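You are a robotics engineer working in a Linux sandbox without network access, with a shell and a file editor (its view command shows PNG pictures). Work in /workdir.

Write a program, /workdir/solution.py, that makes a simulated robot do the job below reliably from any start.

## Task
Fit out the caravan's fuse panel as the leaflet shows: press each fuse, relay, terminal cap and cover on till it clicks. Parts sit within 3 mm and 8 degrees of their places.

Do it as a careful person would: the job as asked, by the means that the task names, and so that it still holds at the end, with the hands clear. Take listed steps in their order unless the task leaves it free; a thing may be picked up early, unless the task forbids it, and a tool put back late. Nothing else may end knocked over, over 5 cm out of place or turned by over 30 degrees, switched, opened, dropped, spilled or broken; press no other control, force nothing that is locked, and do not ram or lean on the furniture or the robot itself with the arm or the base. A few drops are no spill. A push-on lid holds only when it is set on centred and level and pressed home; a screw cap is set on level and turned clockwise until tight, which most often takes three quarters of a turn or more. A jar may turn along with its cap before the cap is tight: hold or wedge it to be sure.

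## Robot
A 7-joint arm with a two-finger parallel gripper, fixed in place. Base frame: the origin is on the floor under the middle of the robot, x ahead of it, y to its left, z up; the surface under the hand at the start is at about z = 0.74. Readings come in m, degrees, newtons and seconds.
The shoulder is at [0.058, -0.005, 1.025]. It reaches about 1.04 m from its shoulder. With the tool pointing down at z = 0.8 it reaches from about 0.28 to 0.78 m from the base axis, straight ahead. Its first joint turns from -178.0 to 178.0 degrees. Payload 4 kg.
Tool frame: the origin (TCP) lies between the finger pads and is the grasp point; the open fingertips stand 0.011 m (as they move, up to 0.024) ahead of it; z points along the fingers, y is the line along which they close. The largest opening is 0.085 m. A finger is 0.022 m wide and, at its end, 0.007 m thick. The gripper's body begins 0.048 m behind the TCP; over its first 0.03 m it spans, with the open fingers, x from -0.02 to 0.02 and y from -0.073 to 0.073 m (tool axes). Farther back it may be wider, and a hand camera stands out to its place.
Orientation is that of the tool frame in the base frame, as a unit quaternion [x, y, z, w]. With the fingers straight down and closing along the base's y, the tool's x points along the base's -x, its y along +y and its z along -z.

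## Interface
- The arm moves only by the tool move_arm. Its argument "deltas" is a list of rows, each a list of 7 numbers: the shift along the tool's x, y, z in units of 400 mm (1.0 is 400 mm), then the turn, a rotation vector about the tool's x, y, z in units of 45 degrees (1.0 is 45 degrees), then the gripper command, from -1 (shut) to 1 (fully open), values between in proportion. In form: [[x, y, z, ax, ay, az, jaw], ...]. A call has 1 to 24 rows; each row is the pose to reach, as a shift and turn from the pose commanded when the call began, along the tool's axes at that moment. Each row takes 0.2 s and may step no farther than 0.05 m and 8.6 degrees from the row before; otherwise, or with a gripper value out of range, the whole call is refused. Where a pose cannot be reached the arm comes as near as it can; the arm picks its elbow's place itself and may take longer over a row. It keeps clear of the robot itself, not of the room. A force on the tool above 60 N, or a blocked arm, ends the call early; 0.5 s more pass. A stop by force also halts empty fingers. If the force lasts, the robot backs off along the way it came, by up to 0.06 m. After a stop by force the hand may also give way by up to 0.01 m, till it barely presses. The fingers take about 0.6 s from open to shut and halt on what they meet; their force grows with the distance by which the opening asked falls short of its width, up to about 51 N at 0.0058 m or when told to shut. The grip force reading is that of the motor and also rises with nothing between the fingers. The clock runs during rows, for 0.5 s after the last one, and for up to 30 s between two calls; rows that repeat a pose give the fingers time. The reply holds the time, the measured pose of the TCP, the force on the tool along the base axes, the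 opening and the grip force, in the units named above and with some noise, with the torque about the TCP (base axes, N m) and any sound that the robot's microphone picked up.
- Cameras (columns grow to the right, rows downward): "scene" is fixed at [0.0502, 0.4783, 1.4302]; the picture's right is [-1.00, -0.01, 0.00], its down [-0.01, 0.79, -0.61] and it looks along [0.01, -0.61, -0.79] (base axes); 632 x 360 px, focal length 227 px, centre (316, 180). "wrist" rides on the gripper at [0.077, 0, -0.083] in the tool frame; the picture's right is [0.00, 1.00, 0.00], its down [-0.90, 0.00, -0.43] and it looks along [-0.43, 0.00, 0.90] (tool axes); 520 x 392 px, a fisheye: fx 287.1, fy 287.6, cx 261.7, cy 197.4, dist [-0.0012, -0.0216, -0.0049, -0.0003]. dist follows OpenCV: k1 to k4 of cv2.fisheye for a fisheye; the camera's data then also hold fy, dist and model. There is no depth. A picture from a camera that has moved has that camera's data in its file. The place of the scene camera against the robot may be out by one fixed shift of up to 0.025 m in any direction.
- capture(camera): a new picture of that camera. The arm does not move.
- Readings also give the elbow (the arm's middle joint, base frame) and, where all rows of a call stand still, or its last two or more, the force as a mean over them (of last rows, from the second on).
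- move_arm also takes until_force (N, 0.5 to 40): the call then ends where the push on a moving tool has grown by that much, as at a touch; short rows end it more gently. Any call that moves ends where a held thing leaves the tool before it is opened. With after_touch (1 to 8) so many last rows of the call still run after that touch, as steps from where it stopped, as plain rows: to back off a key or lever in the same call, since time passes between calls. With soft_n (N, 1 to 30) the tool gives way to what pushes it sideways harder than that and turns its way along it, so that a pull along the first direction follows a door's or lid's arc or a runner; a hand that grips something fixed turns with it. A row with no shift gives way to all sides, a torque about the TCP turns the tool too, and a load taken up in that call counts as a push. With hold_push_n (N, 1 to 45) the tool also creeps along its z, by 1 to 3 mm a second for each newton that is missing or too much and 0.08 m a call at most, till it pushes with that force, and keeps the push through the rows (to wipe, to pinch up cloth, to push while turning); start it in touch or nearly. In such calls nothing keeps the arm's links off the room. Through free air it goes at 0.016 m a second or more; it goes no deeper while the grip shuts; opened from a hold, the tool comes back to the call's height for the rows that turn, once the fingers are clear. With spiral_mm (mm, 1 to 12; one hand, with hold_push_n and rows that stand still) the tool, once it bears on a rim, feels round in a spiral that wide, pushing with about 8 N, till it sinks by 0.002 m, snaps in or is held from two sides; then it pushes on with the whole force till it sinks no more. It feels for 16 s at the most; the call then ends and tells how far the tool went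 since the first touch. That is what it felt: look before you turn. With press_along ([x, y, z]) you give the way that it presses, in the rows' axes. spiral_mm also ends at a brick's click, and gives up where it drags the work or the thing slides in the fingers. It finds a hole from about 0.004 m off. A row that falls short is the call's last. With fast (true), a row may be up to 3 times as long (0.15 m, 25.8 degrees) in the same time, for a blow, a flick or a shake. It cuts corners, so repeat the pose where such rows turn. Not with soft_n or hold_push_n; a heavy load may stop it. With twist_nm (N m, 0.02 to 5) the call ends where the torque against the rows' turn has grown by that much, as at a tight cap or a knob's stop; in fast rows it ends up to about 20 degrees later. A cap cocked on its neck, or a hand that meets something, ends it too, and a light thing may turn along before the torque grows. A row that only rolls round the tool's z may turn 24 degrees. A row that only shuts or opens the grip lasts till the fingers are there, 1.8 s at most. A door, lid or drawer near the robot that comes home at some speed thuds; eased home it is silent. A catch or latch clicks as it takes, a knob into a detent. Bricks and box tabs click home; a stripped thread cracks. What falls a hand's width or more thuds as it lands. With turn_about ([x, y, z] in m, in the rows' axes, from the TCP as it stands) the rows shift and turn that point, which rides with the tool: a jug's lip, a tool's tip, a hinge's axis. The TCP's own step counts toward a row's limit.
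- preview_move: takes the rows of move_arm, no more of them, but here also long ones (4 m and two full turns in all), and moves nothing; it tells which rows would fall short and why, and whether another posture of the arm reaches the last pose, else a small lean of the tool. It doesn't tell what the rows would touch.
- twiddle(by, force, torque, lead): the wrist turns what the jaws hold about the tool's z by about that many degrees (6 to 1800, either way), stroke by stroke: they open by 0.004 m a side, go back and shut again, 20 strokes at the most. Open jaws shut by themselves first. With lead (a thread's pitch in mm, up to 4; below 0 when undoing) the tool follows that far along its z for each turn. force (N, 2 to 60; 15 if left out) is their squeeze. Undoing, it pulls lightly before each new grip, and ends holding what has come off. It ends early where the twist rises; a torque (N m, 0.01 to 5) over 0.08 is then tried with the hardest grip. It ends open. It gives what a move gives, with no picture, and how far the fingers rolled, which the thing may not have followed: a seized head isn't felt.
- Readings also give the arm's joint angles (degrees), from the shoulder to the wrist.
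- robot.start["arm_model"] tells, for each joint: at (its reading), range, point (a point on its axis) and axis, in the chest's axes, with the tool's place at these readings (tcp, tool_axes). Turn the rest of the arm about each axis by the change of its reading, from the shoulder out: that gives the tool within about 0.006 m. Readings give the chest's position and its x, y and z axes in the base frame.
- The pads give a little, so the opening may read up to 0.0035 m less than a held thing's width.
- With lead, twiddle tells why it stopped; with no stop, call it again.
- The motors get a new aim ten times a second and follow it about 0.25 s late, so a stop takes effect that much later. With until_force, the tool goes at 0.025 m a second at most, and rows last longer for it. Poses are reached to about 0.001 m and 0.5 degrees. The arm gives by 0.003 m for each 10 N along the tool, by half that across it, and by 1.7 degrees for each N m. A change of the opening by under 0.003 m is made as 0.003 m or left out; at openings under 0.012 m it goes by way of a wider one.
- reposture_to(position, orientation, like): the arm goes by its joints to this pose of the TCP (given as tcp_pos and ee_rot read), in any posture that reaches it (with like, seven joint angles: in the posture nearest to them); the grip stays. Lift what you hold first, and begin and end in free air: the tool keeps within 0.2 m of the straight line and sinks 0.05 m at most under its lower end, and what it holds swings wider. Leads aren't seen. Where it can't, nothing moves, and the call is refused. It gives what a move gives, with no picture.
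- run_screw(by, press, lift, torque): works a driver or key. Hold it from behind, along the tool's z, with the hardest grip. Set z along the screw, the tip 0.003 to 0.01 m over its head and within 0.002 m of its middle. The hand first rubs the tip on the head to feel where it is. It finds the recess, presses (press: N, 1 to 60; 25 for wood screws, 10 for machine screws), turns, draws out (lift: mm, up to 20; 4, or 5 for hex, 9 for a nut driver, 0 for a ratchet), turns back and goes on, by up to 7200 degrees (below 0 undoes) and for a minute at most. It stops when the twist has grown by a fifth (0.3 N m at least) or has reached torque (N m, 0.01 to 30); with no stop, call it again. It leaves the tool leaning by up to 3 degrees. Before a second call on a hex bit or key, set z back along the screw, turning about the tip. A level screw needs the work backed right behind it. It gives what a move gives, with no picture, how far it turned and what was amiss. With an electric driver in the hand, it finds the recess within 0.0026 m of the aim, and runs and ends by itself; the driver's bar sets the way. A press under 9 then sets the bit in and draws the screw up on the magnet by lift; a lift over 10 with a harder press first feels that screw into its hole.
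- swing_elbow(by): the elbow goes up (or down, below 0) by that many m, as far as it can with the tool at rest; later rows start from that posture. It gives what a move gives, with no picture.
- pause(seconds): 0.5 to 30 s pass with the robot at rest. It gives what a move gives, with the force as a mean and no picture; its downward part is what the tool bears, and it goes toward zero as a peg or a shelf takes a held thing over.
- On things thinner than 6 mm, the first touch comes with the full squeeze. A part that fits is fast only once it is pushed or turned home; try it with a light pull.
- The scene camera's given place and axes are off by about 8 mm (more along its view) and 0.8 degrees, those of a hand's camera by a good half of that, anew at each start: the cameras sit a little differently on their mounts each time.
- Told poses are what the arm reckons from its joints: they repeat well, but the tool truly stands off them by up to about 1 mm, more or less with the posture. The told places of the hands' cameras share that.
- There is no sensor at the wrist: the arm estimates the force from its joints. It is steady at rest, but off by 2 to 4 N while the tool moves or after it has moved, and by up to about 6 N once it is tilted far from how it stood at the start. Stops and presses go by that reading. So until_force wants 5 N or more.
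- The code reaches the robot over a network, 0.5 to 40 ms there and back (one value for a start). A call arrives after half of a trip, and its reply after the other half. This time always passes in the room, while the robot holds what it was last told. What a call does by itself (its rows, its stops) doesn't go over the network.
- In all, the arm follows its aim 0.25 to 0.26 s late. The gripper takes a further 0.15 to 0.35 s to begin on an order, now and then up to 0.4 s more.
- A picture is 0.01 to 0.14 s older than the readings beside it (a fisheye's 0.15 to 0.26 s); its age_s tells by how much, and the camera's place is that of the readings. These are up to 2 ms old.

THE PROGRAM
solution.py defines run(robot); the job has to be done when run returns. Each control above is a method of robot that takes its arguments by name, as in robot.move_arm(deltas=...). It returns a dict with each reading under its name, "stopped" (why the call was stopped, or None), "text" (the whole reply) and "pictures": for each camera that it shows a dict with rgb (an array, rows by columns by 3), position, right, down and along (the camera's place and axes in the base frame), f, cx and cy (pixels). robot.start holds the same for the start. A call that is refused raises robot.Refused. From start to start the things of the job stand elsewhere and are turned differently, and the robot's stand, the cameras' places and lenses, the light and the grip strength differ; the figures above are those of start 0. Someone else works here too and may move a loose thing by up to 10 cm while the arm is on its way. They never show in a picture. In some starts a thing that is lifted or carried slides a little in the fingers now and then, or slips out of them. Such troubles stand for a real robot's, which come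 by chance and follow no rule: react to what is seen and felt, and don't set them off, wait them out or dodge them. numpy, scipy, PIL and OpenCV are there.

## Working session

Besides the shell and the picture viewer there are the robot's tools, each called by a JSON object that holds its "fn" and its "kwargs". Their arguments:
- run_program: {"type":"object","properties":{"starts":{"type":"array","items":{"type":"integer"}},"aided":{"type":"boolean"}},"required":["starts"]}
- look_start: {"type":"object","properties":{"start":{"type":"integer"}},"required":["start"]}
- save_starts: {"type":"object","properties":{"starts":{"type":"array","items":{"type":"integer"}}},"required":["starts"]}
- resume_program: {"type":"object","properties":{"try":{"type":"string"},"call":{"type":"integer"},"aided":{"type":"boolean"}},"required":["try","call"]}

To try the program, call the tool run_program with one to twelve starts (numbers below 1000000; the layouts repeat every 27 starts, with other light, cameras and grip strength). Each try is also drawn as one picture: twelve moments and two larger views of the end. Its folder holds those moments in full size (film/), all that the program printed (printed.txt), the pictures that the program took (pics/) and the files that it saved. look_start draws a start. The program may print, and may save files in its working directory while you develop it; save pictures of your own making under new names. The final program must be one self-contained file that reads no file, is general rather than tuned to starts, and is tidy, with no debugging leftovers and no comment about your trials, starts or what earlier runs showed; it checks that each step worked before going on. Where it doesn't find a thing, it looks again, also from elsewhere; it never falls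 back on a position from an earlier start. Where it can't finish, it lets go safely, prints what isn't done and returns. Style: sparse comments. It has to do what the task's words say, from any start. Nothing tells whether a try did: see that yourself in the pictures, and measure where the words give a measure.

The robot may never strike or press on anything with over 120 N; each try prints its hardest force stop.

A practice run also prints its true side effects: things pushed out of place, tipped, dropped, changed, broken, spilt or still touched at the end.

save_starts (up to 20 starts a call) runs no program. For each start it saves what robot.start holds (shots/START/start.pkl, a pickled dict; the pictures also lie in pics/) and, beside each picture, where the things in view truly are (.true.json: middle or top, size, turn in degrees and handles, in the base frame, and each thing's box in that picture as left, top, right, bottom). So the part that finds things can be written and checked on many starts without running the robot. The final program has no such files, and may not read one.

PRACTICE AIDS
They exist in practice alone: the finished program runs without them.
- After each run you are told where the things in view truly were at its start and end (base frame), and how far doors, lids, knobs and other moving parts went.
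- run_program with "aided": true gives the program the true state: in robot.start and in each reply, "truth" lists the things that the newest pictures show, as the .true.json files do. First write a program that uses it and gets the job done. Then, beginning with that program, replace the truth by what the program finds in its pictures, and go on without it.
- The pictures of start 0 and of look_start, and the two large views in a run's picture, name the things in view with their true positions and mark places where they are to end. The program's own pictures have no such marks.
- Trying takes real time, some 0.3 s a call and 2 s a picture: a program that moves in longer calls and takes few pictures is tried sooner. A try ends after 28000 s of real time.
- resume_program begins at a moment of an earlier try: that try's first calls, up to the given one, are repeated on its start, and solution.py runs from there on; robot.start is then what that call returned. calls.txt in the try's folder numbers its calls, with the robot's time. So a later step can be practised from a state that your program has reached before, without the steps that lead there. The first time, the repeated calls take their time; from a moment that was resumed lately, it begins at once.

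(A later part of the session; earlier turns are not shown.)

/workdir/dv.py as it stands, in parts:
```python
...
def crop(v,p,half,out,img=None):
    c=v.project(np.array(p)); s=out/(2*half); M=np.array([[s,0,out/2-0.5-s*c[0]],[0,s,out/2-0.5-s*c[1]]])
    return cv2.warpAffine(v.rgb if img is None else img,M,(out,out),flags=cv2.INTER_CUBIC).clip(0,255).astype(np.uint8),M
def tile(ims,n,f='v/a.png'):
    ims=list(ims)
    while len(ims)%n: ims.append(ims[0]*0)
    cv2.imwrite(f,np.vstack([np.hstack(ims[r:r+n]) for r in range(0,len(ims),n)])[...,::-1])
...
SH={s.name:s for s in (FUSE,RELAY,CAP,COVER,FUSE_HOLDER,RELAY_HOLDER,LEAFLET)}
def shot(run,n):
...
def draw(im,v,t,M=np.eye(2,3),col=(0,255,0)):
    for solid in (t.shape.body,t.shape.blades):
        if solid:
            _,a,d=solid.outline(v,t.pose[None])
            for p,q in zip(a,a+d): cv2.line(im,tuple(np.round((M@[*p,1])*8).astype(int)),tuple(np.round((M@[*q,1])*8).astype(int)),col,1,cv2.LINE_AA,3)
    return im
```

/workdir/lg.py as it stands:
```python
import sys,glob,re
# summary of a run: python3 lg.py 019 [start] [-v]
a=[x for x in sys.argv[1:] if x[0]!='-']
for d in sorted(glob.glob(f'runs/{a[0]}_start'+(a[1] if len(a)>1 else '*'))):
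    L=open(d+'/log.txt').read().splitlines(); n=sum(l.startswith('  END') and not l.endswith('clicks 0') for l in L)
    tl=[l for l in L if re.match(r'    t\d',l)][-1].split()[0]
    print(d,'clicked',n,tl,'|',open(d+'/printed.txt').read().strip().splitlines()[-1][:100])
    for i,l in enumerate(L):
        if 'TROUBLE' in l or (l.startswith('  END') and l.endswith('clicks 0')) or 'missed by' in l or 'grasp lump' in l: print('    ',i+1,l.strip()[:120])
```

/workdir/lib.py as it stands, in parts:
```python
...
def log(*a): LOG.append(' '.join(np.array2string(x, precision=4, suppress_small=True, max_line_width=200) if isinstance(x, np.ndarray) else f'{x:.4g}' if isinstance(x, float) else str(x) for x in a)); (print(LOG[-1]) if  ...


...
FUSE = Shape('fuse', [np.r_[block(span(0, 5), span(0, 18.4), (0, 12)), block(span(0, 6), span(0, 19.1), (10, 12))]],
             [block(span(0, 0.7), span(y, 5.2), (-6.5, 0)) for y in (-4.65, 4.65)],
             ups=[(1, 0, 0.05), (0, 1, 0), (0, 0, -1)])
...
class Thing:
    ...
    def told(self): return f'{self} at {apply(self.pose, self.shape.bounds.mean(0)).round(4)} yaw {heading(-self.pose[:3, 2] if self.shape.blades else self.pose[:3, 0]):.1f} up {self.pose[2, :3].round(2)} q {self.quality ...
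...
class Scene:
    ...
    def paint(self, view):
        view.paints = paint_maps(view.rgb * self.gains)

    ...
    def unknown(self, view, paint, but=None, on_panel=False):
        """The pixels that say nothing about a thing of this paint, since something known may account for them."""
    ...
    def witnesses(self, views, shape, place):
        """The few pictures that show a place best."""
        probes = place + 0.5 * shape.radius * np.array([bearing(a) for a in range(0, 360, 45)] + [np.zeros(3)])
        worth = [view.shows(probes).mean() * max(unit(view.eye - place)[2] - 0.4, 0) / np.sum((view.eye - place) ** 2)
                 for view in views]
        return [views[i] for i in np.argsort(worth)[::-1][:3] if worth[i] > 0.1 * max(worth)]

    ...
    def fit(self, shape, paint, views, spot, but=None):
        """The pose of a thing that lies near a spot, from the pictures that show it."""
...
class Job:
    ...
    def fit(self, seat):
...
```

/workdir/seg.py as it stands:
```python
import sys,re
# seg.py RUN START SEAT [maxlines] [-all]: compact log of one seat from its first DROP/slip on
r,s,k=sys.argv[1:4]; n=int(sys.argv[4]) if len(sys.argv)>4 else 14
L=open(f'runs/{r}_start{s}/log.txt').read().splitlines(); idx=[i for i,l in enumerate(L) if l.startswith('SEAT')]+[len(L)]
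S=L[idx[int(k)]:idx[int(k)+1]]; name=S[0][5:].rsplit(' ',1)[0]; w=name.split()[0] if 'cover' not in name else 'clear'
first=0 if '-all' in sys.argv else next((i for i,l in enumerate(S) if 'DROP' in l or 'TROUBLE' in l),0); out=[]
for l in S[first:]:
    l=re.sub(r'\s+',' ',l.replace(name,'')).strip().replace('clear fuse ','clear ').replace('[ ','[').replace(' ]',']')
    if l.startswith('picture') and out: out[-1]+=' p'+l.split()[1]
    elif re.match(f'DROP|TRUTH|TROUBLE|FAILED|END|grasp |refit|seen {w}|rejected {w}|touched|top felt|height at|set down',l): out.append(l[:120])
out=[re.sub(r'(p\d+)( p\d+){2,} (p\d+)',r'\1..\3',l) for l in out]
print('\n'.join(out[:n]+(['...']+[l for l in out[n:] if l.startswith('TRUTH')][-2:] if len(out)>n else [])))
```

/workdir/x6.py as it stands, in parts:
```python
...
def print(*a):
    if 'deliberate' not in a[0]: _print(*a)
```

```bash
cd /workdir; python3 seg.py 026 74 7 40; cat e19.py dv.py; python3 lg.py 026
```

```text
TROUBLE the part slipped out of the fingers p54 p55
rejected orange [0.4488 -0.1413 0.74]
rejected orange [0.4496 -0.1415 0.74] p56 p57
rejected orange [0.448 -0.1389 0.74]
rejected orange [0.448 -0.1389 0.74] p58..p67
rejected orange [0.4524 -0.1372 0.74]
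rejected orange [0.4495 -0.1399 0.74] p68..p77
rejected orange [0.4514 -0.138 0.74]
rejected orange [0.4501 -0.1399 0.74]
# e19.py RUN:shot:x,y,z[:paint] ... crops around a point with the paint map and unknown mask
from dv import *
ims=[]
for a in sys.argv[1:]:
    run,n,p,*rest=a.split(':'); paint=rest[0] if rest else 'black'; half=int(rest[1]) if len(rest)>1 else 70
    v,S=shot(run,int(n)); p=[float(x) for x in p.split(',')]
    im,M=crop(v,p,half,350)
    for t in S.loose(): draw(im,v,t,M)
    m=np.dstack([v.paints[paint]*255,S.unknown(v,paint,on_panel=True)*120+(1-v.clear)*60,v.paints['table']*120]).astype(np.float32)
    ims+= [im,crop(v,p,half,350,m)[0]]
tile(ims,4)
from lib import *
import glob,sys
SETS=sorted(glob.glob('runs/01[56]_*/survey.pkl'))
def load(f):
    D=pickle.load(open(f,'rb')); mount,pan=pickle.load(open(f.replace('survey','cal'),'rb'))
    V=[View(d['picture'],d['tool'],d['opening'],mount) for d in D]; th={}
    for d in D:
        tr=d['truth']; tr=tr['things'] if isinstance(tr,dict) else tr
        for t in tr or []: th[(t['name'],tuple(t['centre']))]=t
    return V,pan,list(th.values())
def crop(v,p,half,out,img=None):
    c=v.project(np.array(p)); s=out/(2*half); M=np.array([[s,0,out/2-0.5-s*c[0]],[0,s,out/2-0.5-s*c[1]]])
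    return cv2.warpAffine(v.rgb if img is None else img,M,(out,out),flags=cv2.INTER_CUBIC).clip(0,255).astype(np.uint8),M
def tile(ims,n,f='v/a.png'):
    ims=list(ims)
    while len(ims)%n: ims.append(ims[0]*0)
    cv2.imwrite(f,np.vstack([np.hstack(ims[r:r+n]) for r in range(0,len(ims),n)])[...,::-1])
def best_views(V,p):
    p=np.array(p); return sorted([v for v in V if v.shows(p+np.array([[0,0,0],[.012,0,0],[-.012,0,0],[0,.012,0],[0,-.012,0]])).all()],key=lambda v:np.linalg.norm(v.eye-p)**3/(v.eye[2]-0.74))
SH={s.name:s for s in (FUSE,RELAY,CAP,COVER,FUSE_HOLDER,RELAY_HOLDER,LEAFLET)}
def shot(run,n):
    pic,tool,op,mount,sc=pickle.load(open(glob.glob(f'runs/{run}*')[0]+f'/p{n:03d}.pkl','rb'))
    v=View(pic,tool,op,mount); S=None
    if sc:
        S=Scene.__new__(Scene); S.panel,S.gains,S.edge,th=sc; S.table=S.panel[2,3]; S.things=[]
        for name,paint,pose,fitted in th:
            t=Thing(SH[name],paint,pose); t.fitted=fitted; S.things.append(t)
        S.paint(v)
    return v,S
def draw(im,v,t,M=np.eye(2,3),col=(0,255,0)):
    for solid in (t.shape.body,t.shape.blades):
        if solid:
            _,a,d=solid.outline(v,t.pose[None])
            for p,q in zip(a,a+d): cv2.line(im,tuple(np.round((M@[*p,1])*8).astype(int)),tuple(np.round((M@[*q,1])*8).astype(int)),col,1,cv2.LINE_AA,3)
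    return im
runs/026_start66 clicked 17 t922.3 | Every part has clicked home.
     679 grasp lump to stage cost 3.5 axis 1 lean 24 roll -34 [0.7225 0.4544 0.7664] 0.03529 True
     996 missed by [-167.6   38.4    0.4] [-0.4 -0.1 61.5]
     997 TROUBLE black relay in socket 3 the part slipped out of the fingers
runs/026_start67 clicked 17 t1015.2 | Every part has clicked home.
     457 missed by [-205.5 -124.4    1.6] [ -0.5   0.3 108.4]
     458 TROUBLE blue fuse in place 1 of the front row the part slipped out of the fingers
     558 missed by [ 67.8 209.    0.2] [ -0.3   0.3 122.3]
     559 TROUBLE green fuse in place 2 of the front row the part slipped out of the fingers
     878 TROUBLE black relay in socket 1 the part slipped out of the fingers
     881 missed by [-0.1  0.4 21.9] [-0.  -0.1 -0.1]
     1064 TROUBLE black relay in socket 3 the part slipped out of the fingers
runs/026_start68 clicked 17 t938.6 | Every part has clicked home.
     351 TROUBLE yellow fuse in place 5 of the back row the fingers did not close on it squarely
     714 missed by [213.5  46.9  -0.7] [ 0.1  0.3 10.1]
     715 TROUBLE red fuse in place 5 of the front row the part slipped out of the fingers
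runs/026_start69 clicked 17 t960.6 | Every part has clicked home.
runs/026_start70 clicked 17 t999.4 | Every part has clicked home.
     92 missed by [-55.6  95.3  27.5] [  8.1  56.8 -15.2]
     93 TROUBLE red fuse in place 1 of the back row the part slipped out of the fingers
     258 missed by [-63.9 185.8  -9.2] [ -1.5   2.2 104.7]
     259 TROUBLE blue fuse in place 3 of the back row the part slipped out of the fingers
     975 missed by [-275.5   97.    57.3] [  3.1  13.8 151.4]
     976 TROUBLE black relay in socket 3 the part slipped out of the fingers
     1033 TROUBLE black relay in socket 3 the part slipped out of the fingers
runs/026_start71 clicked 17 t906.5 | Every part has clicked home.
runs/026_start72 clicked 17 t1084.3 | Every part has clicked home.
     223 TROUBLE blue fuse in place 3 of the back row the fingers did not close on it squarely
     520 grasp lump to stage cost 3.9 axis 1 lean 36 roll -60 [0.8128 0.1321 0.7658] 0.03529 True
     1354 TROUBLE cover of the front row its socket was not felt
     1384 TROUBLE cover of the front row the part slipped out of the fingers
     1409 TROUBLE cover of the front row the part slipped out of the fingers
runs/026_start73 clicked 17 t895.1 | Every part has clicked home.
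     82 TROUBLE red fuse in place 1 of the back row the fingers did not close on it squarely
runs/026_start74 clicked 7 t522.5 | Not done: orange fuse in place 3 of the front row; yellow fuse in place 4 of the front row; red fuse
     595 missed by [188.1   1.1  -0.6] [ 0.2  0.2 35.3]
     596 TROUBLE orange fuse in place 3 of the front row the part slipped out of the fingers
runs/026_start75 clicked 17 t938.3 | Every part has clicked home.
     176 TROUBLE orange fuse in place 2 of the back row the part slipped out of the fingers
runs/026_start76 clicked 17 t950.7 | Every part has clicked home.
     678 grasp lump to stage cost 3.5 axis 1 lean 24 roll -29 [ 0.6749 -0.5317  0.7664] 0.03529 True
runs/026_start77 clicked 17 t926.7 | Every part has clicked home.
```

```bash
cd /workdir && python3 e19.py 026_start74:54:0.45,-0.14,0.749:orange:40 026_start74:55:0.45,-0.14,0.749:orange:40 026_start74:56:0.45,-0.14,0.749:orange:40 026_start74:57:0.45,-0.14,0.749:orange:40
```

```text
(no output)
```

View /workdir/v/a.png

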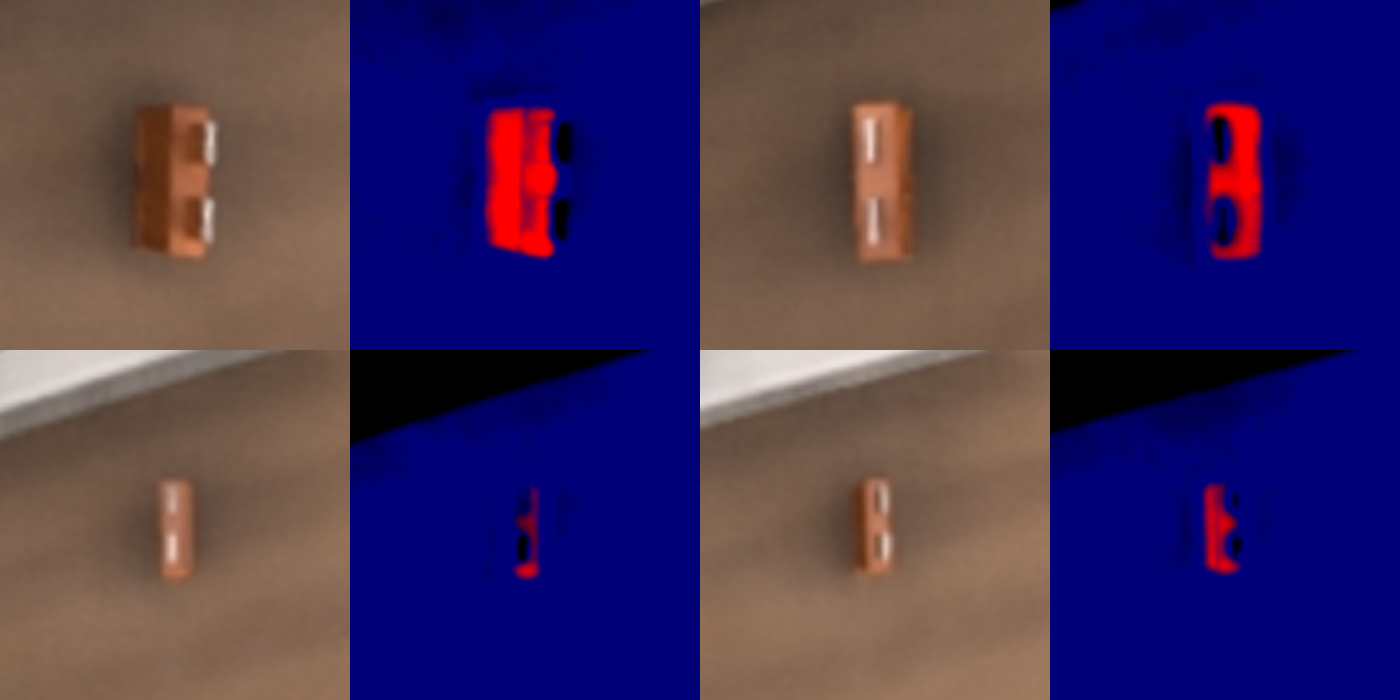

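```bash
cd /workdir && cat > e22.py <<'E'
# e22.py RUN_startS:shots(a,b):x,y,z:paint[:shape] -> fit and overlay
from dv import *
ims=[]
for a in sys.argv[1:]:
    run,ns,p,paint,*rest=a.split(':'); p=np.array([float(x) for x in p.split(',')]); shape=SH[rest[0]] if rest else FUSE
    VS=[shot(run,int(n)) for n in ns.split(',')]; S=VS[0][1]; V=[v for v,_ in VS]
    S.things=[t for t in S.things if t.fitted or t.paint!=paint or np.linalg.norm((t.middle-p)[:2])>0.03]
    t=S.fit(shape,paint,V,p); print(a,t.told(),'score',round(t.score))
    for v in V:
        im,M=crop(v,t.middle,40,230); draw(im,v,t,M)
        m=np.dstack([v.paints[paint]*255,S.unknown(v,paint,on_panel=True)*120+(1-v.clear)*60,v.paints['table']*120]).astype(np.float32)
        ims+=[im,crop(v,t.middle,40,230,m)[0]]
tile(ims,8 if len(ims)>8 else 4)
E
python3 e22.py 026_start74:54,55:0.449,-0.141,0.74:orange 026_start74:56,57:0.449,-0.141,0.74:orange; for s in 14 18 5 20 1; do echo == $s; python3 seg.py 025 $s 8 12; done
```

```text
026_start74:54,55:0.449,-0.141,0.74:orange orange fuse at [ 0.449  -0.1407  0.7492] yaw 73.7 up [ 0.  0. -1.] q 0.34 n 997 score 291
026_start74:56,57:0.449,-0.141,0.74:orange orange fuse at [ 0.4495 -0.1393  0.7495] yaw -6.5 up [0. 1. 0.] q -0.38 n 256 score -122
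== 14
seen yellow fuse at [0.5475 0.0767 0.7933] yaw -17.8 up [-0.32 0.89 -0.32] q 0.51 n 149
rejected yellow [0.5516 0.0787 0.7683] p92 p93
rejected yellow [0.5465 0.0709 0.7683]
rejected yellow [0.5446 0.0813 0.7683]
rejected yellow [0.5465 0.0709 0.7683]
rejected yellow [0.5446 0.0813 0.7683] p94 p95
rejected yellow [0.5484 0.0748 0.7683]
rejected yellow [0.5474 0.0798 0.7683]
rejected yellow [0.5484 0.0748 0.7683]
rejected yellow [0.5474 0.0798 0.7683] p96..p105
seen yellow fuse at [0.5416 0.0771 0.79] yaw -179.1 up [0.13 0.91 0.38] q 0.66 n 148 p106 p107
rejected yellow [0.5463 0.0711 0.7683]
...
TRUTH yellow fuse [0.58, 0.054, 0.779] -90 1 [0.769, 0.788]
TRUTH yellow fuse [0.552, 0.077, 0.777] 94 89 [0.768, 0.787]
== 18
seen yellow fuse at [0.553 -0.0259 0.7877] yaw 90.5 up [0.31 0.95 -0.08] q 0.68 n 88 p99..p112
seen yellow fuse at [0.5547 -0.0329 0.7849] yaw -84.2 up [-0.34 0.94 0.06] q 0.67 n 88 p113..p116
FAILED p117
== 5
rejected yellow [0.4481 -0.3943 0.7683]
rejected yellow [0.4481 -0.3943 0.7683] p88..p97
rejected yellow [0.4465 -0.3949 0.7683]
rejected yellow [0.4465 -0.3949 0.7683]
FAILED p98
== 20
rejected yellow [0.3948 0.0146 0.74]
rejected yellow [0.3968 0.0223 0.74]
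rejected yellow [0.395 0.0226 0.74] p130..p139
rejected yellow [0.3955 0.0136 0.74]
rejected yellow [0.3952 0.0189 0.74]
FAILED p140
TRUTH yellow fuse [0.58, -0.046, 0.779] -90 1 [0.769, 0.788]
TRUTH yellow fuse [0.395, 0.017, 0.749] 179 180 [0.74, 0.759]
== 1
DROP 20.44 [0.4197 -0.3316 0.8278] [-0.0128 -0.0687 0.0878]
TROUBLE deliberate drop p110..p123
rejected yellow [0.3608 -0.0868 0.74]
rejected yellow [0.3605 -0.0946 0.74] p124..p133
seen yellow fuse at [0.3636 -0.0929 0.7495] yaw -84.1 up [0. 1. 0.] q 0.50 n 319 p134 p135
seen yellow fuse at [0.3638 -0.0933 0.7495] yaw -79.6 up [0. 1. 0.] q 0.66 n 928 p136
refit yellow fuse at [0.3634 -0.0912 0.7495] yaw -78.0 up [0. 1. 0.] q 0.24 n 352 moved [-0.5177 2.1389 0.]
TROUBLE it does not lie where it was expected p137 p138
seen yellow fuse at [0.3639 -0.0933 0.7495] yaw -79.8 up [0. 1. 0.] q 0.65 n 917 p139
refit yellow fuse at [0.3636 -0.0915 0.7495] yaw -78.2 up [0. 1. 0.] q 0.32 n 355 moved [-0.3028 1.7147 0.]
TROUBLE it does not lie where it was expected p140 p141
seen yellow fuse at [0.364 -0.0935 0.7495] yaw -80.0 up [0. 1. 0.] q 0.61 n 923 p142
...
TRUTH yellow fuse [0.365, -0.093, 0.749] -168 89 [0.74, 0.759]
TRUTH yellow fuse [0.484, -0.408, 0.779] 45 1 [0.769, 0.788]
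```

```bash
cd /workdir && python3 e22.py 025_start14:92,93:0.552,0.077,0.7683:yellow 025_start5:86,87:0.448,-0.394,0.7683:yellow 025_start20:128,129:0.395,0.017,0.74:yellow 025_start1:134,135:0.364,-0.093,0.74:yellow 025_start18:113,114:0.553,-0.03,0.7683:yellow 026_start74:54,55:0.449,-0.141,0.74:orange
```

```text
025_start14:92,93:0.552,0.077,0.7683:yellow yellow fuse at [0.5494 0.0793 0.778 ] yaw 6.0 up [-0.26  0.95  0.19] q 0.28 n 1686 score 469Traceback (most recent call last):
  File "/workdir/e22.py", line 8, in <module>
    t=S.fit(shape,paint,V,p); print(a,t.told(),'score',round(t.score))
                                      ^^^^^^
AttributeError: 'NoneType' object has no attribute 'told'
```

View /workdir/v/a.png

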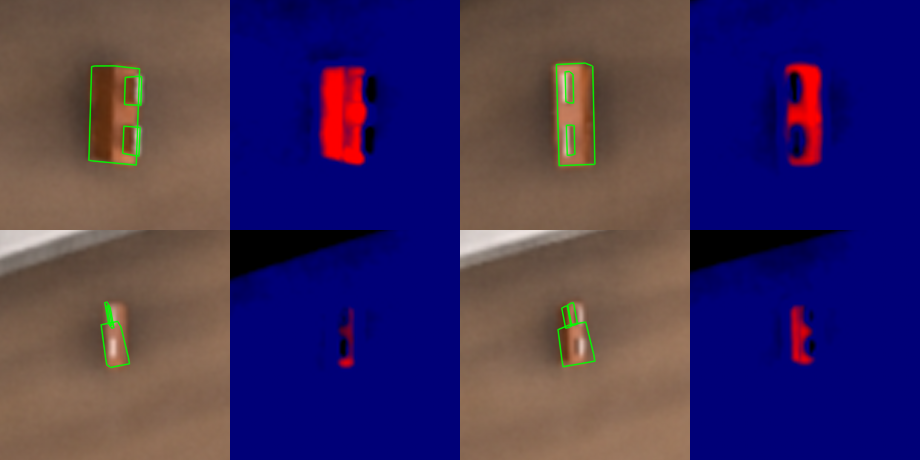

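```bash
cd /workdir && for s in 5 20 18; do grep -n "picture\|DROP\|rejected yellow\|seen yellow\|SEAT\|FAILED" runs/025_start$s/log.txt | awk '/SEAT yellow fuse in place 4/{f=1} /SEAT red fuse in place 5/{f=0} f' | cut -c1-90 | tr -s ' ' | tr '\n' '|' | sed 's/[0-9]*: picture /p/g' | cut -c1-1100; echo; done
```

```text
740:SEAT yellow fuse in place 4 of the front row 561.6|p78|p79|p80|p81|p82|p83|p84|p85|p86|p87|768: rejected yellow [ 0.4481 -0.3943 0.7683]|769: rejected yellow [ 0.4481 -0.3943 0.7683]|p88|p89|p90|p91|p92|p93|p94|p95|p96|p97|802: rejected yellow [ 0.4465 -0.3949 0.7683]|803: rejected yellow [ 0.4465 -0.3949 0.7683]|808: FAILED yellow fuse in place 4 of the front row|p98|

1096:SEAT yellow fuse in place 4 of the front row 856.6|p120|p121|p122|p123|p124|p125|p126|p127|p128|p129|1125: rejected yellow [0.3948 0.0146 0.74 ]|1126: rejected yellow [0.3968 0.0223 0.74 ]|1127: rejected yellow [0.395 0.0226 0.74 ]|p130|p131|p132|p133|p134|p135|p136|p137|p138|p139|1158: rejected yellow [0.3955 0.0136 0.74 ]|1159: rejected yellow [0.3952 0.0189 0.74 ]|1164: FAILED yellow fuse in place 4 of the front row|p140|

822:SEAT yellow fuse in place 4 of the front row 655.4|p89|p90|p91|p92|p93|p94|p95|p96|p97|p98|855: seen yellow fuse at [ 0.553 -0.0259 0.7877] yaw 90.5 up [ 0.31 0.95 -0.08] q 0.6|p99|p100|p101|p102|p103|p104|p105|p106|p107|p108|p109|p110|p111|p112|900: seen yellow fuse at [ 0.5547 -0.0329 0.7849] yaw -84.2 up [-0.34 0.94 0.06] q 0.|p113|p114|p115|p116|915: FAILED yellow fuse in place 4 of the front row|p117|
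```

```bash
cd /workdir && cat > e23.py <<'E'
# e23.py RUN_startS:first-last:x,y,z:paint[:n] -> crops from the best views of a range of shots
from dv import *
ims=[]
for a in sys.argv[1:]:
    run,ns,p,paint,*rest=a.split(':'); p=np.array([float(x) for x in p.split(',')]); lo,hi=map(int,ns.split('-'))
    VS=[shot(run,n) for n in range(lo,hi+1)]; S=VS[0][1]
    V=S.witnesses([v for v,_ in VS],FUSE,p)[:2]
    for v in (V+V)[:2]:
        half=0.022*v.focal[0]/np.linalg.norm(v.eye-p)
        m=np.dstack([v.paints[paint]*255,S.unknown(v,paint,on_panel=True)*120+(1-v.clear)*60,v.paints['table']*120]).astype(np.float32)
        ims+=[crop(v,p,half,200)[0],crop(v,p,half,200,m)[0]]
tile(ims,8)
E
python3 e23.py 025_start14:92-93:0.552,0.077,0.777:yellow 025_start5:78-87:0.448,-0.394,0.777:yellow 025_start20:120-129:0.395,0.017,0.749:yellow 025_start1:134-135:0.364,-0.093,0.749:yellow 025_start1:136-136:0.364,-0.093,0.749:yellow 025_start18:113-116:0.553,-0.03,0.777:yellow
```

```text
(no output)
```

View /workdir/v/a.png

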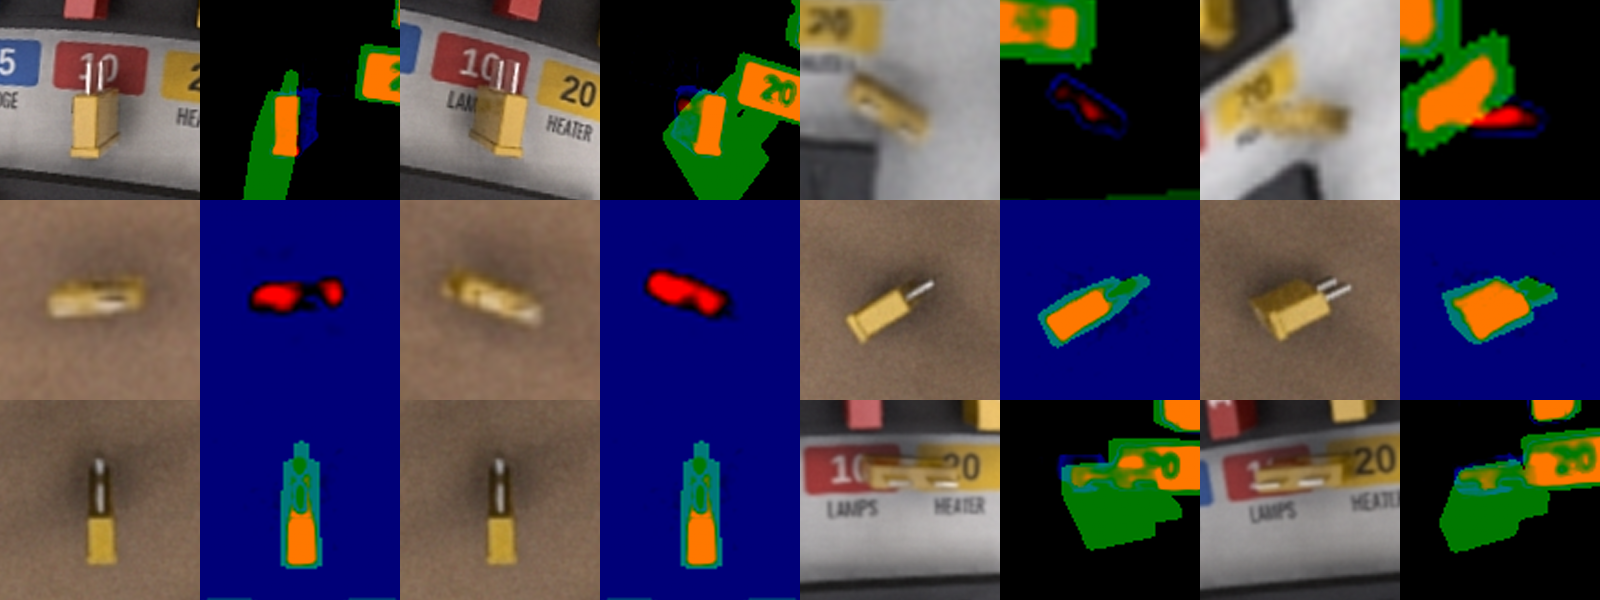

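```bash
cd /workdir && python3 - <<'E'
import glob,re,collections,numpy as np
T=collections.defaultdict(list); R=collections.Counter()
for f in glob.glob('runs/02[36]_*/log.txt'):
    k=None
    for l in open(f):
        if l.startswith('SEAT'): k='cover' if 'cover' in l else 'cap' if ' cap' in l else 'relay' if 'relay' in l else 'fuse'
        if l.startswith('   touched'): T[k].append(float(l.split()[1]))
        if 'rejected' in l: R[(l.split()[1],'survey' if k is None else 'later')]+=1
for k,v in T.items(): print(k,len(v),np.percentile(v,[0,1,5,50,95,99,100]).round(1))
print(R)
E
python3 seg.py 025 20 12 14; python3 seg.py 025 1 4 22
```

```text
fuse 238 [-4.9 -3.9 -3.5 -2.4 -0.9  0.7  3.1]
relay 69 [-7.1 -6.8 -6.2 -5.  -3.4 -1.9 -0.8]
cap 46 [-18.1 -18.1 -17.9 -17.3 -10.5 -10.1 -10. ]
cover 47 [-6.7 -6.6 -6.4 -5.9 -0.5  1.   1.6]
Counter({('white', 'later'): 162, ('white', 'survey'): 149, ('black', 'later'): 9, ('orange', 'later'): 8, ('black', 'survey'): 6, ('orange', 'survey'): 3, ('clear', 'survey'): 2})
TROUBLE a finger came down on something p183 p184
seen black relay at [0.3904 -0.0791 0.748] yaw -91.2 up [1. 0. 0.] q 0.92 n 4777 p185
refit black relay at [0.3905 -0.0805 0.748] yaw -91.1 up [1. 0. 0.] q 0.79 n 1787 moved [0.1406 -1.4362 0.]
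grasp relay direct cost 4.3 axis 1 lean 65 roll -82 [0.391 -0.0547 0.7601] 0.033 True
height at grasp 7.053
TROUBLE a finger came down on something p186 p187
seen black relay at [0.3902 -0.0792 0.748] yaw -91.4 up [1. 0. 0.] q 0.89 n 4797 p188
refit black relay at [0.3909 -0.0812 0.748] yaw -90.9 up [1. 0. 0.] q 0.76 n 1772 moved [0.6614 -1.9796 0.]
grasp relay direct cost 6.3 axis 1 lean 65 roll -81 [0.3913 -0.0554 0.7601] 0.033 True
height at grasp 6.753
TROUBLE a finger came down on something p189 p190
seen black relay at [0.3904 -0.0791 0.748] yaw -91.6 up [1. 0. 0.] q 0.90 n 4761 p191
refit black relay at [0.3905 -0.0812 0.748] yaw -90.7 up [1. 0. 0.] q 0.79 n 1774 moved [0.0225 -2.1706 0.]
grasp relay direct cost 8.3 axis 1 lean 65 roll -81 [0.3908 -0.0554 0.7601] 0.033 True
...
TRUTH black relay [0.387, -0.077, 0.748] 89 90 [0.74, 0.756]
TRUTH black relay [0.594, -0.101, 0.787] -90 2 [0.769, 0.804]
DROP 14.92 [0.4824 -0.3581 0.8275] [-0.0385 -0.0056 0.0875]
TROUBLE deliberate drop p40 p41
seen yellow fuse at [0.4621 -0.4369 0.7709] yaw -41.0 up [1. 0. 0.05] q 0.80 n 2008 p42 p43
seen yellow fuse at [0.4632 -0.4352 0.7709] yaw -42.2 up [1. 0. 0.05] q 0.77 n 2547 p44
refit yellow fuse at [0.4637 -0.4348 0.7709] yaw -42.6 up [1. 0. 0.05] q 0.79 n 658 moved [0.5125 0.4808 0.]
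grasp fuse to stage cost 4.1 axis 2 lean 0 roll -86 [0.4657 -0.4326 0.7926] 0.0285 True
height at grasp -1.106
TROUBLE the fingers did not close on it squarely p45 p46
seen yellow fuse at [0.4512 -0.4248 0.7709] yaw -28.9 up [1. 0. 0.05] q 0.76 n 2394 p47
refit yellow fuse at [0.4523 -0.4232 0.7709] yaw -27.2 up [1. 0. 0.05] q 0.78 n 630 moved [1.1155 1.4437 0.]
grasp fuse to stage cost 8.6 axis 2 lean 0 roll -70 [0.4537 -0.4206 0.7926] 0.0235 True
height at grasp 0.4944
TROUBLE the fingers did not close on it squarely p48 p49
seen yellow fuse at [0.447 -0.4142 0.7709] yaw 7.9 up [1. 0. 0.05] q 0.75 n 2497 p50
refit yellow fuse at [0.4477 -0.414 0.7709] yaw 6.2 up [1. 0. 0.05] q 0.84 n 699 moved [0.7003 0.2618 0.]
grasp fuse to stage cost 5.4 axis 1 lean 0 roll -127 [0.4477 -0.414 0.7926] 0.0291 True
height at grasp -1.395
set down at height -0.1945 p51
refit yellow fuse at [0.4175 -0.2474 0.7426] yaw -122.1 up [1. 0. 0.05] q 0.87 n 632 moved [-1.6963 -1.8148 0.]
grasp fuse direct cost 6.5 axis 1 lean 65 roll -90 [0.4287 -0.2295 0.7602] 0.0291 True
height at grasp -0.2367 p52
touched -6.792 over the mouth [0.3 0. -0.3]
...
```

```bash
cd /workdir && python3 e19.py 025_start20:186:0.389,-0.078,0.748:black:70 025_start20:187:0.389,-0.078,0.748:black:70 025_start20:188:0.389,-0.078,0.748:black:90 025_start20:191:0.389,-0.078,0.748:black:90; grep -n -A12 "picture 188" runs/025_start20/log.txt | cut -c1-200; grep -n "calibrated\|^panel" runs/025_start20/log.txt | cut -c1-150
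```

```text
1557:   picture 188
1558-   refit black relay at [ 0.3909 -0.0812  0.748 ] yaw -90.9 up [1. 0. 0.] q 0.76 n 1772 moved [ 0.6614 -1.9796  0.    ]
1559-  grasp relay direct cost 6.3 axis 1 lean 65 roll -81 [ 0.3913 -0.0554  0.7601] 0.033 True
1560-    t1246.0 [0.3913, -0.0555, 0.7815] F[-1.8, -0.8, -0.9] w0.0332 g0.0 q[80, 100, 80, 114, -40, 57, -80]  
1561-    t1247.8 [0.391, -0.0556, 0.7669] F[-1.6, -0.3, 0.3] w0.0332 g0.0 q[80, 101, 78, 113, -41, 57, -81]  stopped in row 7: the force on the tool changed by as much as was aske
1562-    ended early: ] joints allow a turn about the tool's z of: [110.0, -360.0] 
1563-   height at grasp 6.753
1564-  TROUBLE black relay in socket 3 a finger came down on something
1565-    t1248.7 [0.3914, -0.0552, 0.7919] F[-1.7, -2.0, 0.3] w0.0332 g0.0 q[80, 98, 81, 114, -38, 57, -79]  
1566-    t1252.2 [0.3456, -0.0287, 0.8157] F[0.8, -1.6, 0.1] w0.0853 g0.1 q[24, 26, 40, 135, -35, 29, 31]  
1567-   picture 189
1568-    t1253.4 [0.3307, -0.0969, 0.8152] F[0.8, 0.4, 0.8] w0.0853 g0.0 q[10, 26, 40, 135, -35, 29, 46]  
1569-   picture 190
12:    calibrated [ 1.17  0.82  2.2  -0.57 -0.04  0.19  0.83 -5.11 -0.18  0.03] [[-0.1, -0.1, -0.1], [0.1, 0.1, 0.2], [-0.6, -0.0, 0.1], [0.6, 0.0, 0.
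33:    calibrated [ 1.19  0.89  2.1  -0.55  0.    0.08  0.    0.01  0.14  0.01] [[-0.0, -0.1, 0.0], [0.2, 0.1, 0.3], [-0.5, -0.1, 0.1], [0.6, -0.1, 0.
34:panel [ 0.5498 -0.0494  0.74  ] -90.04
```

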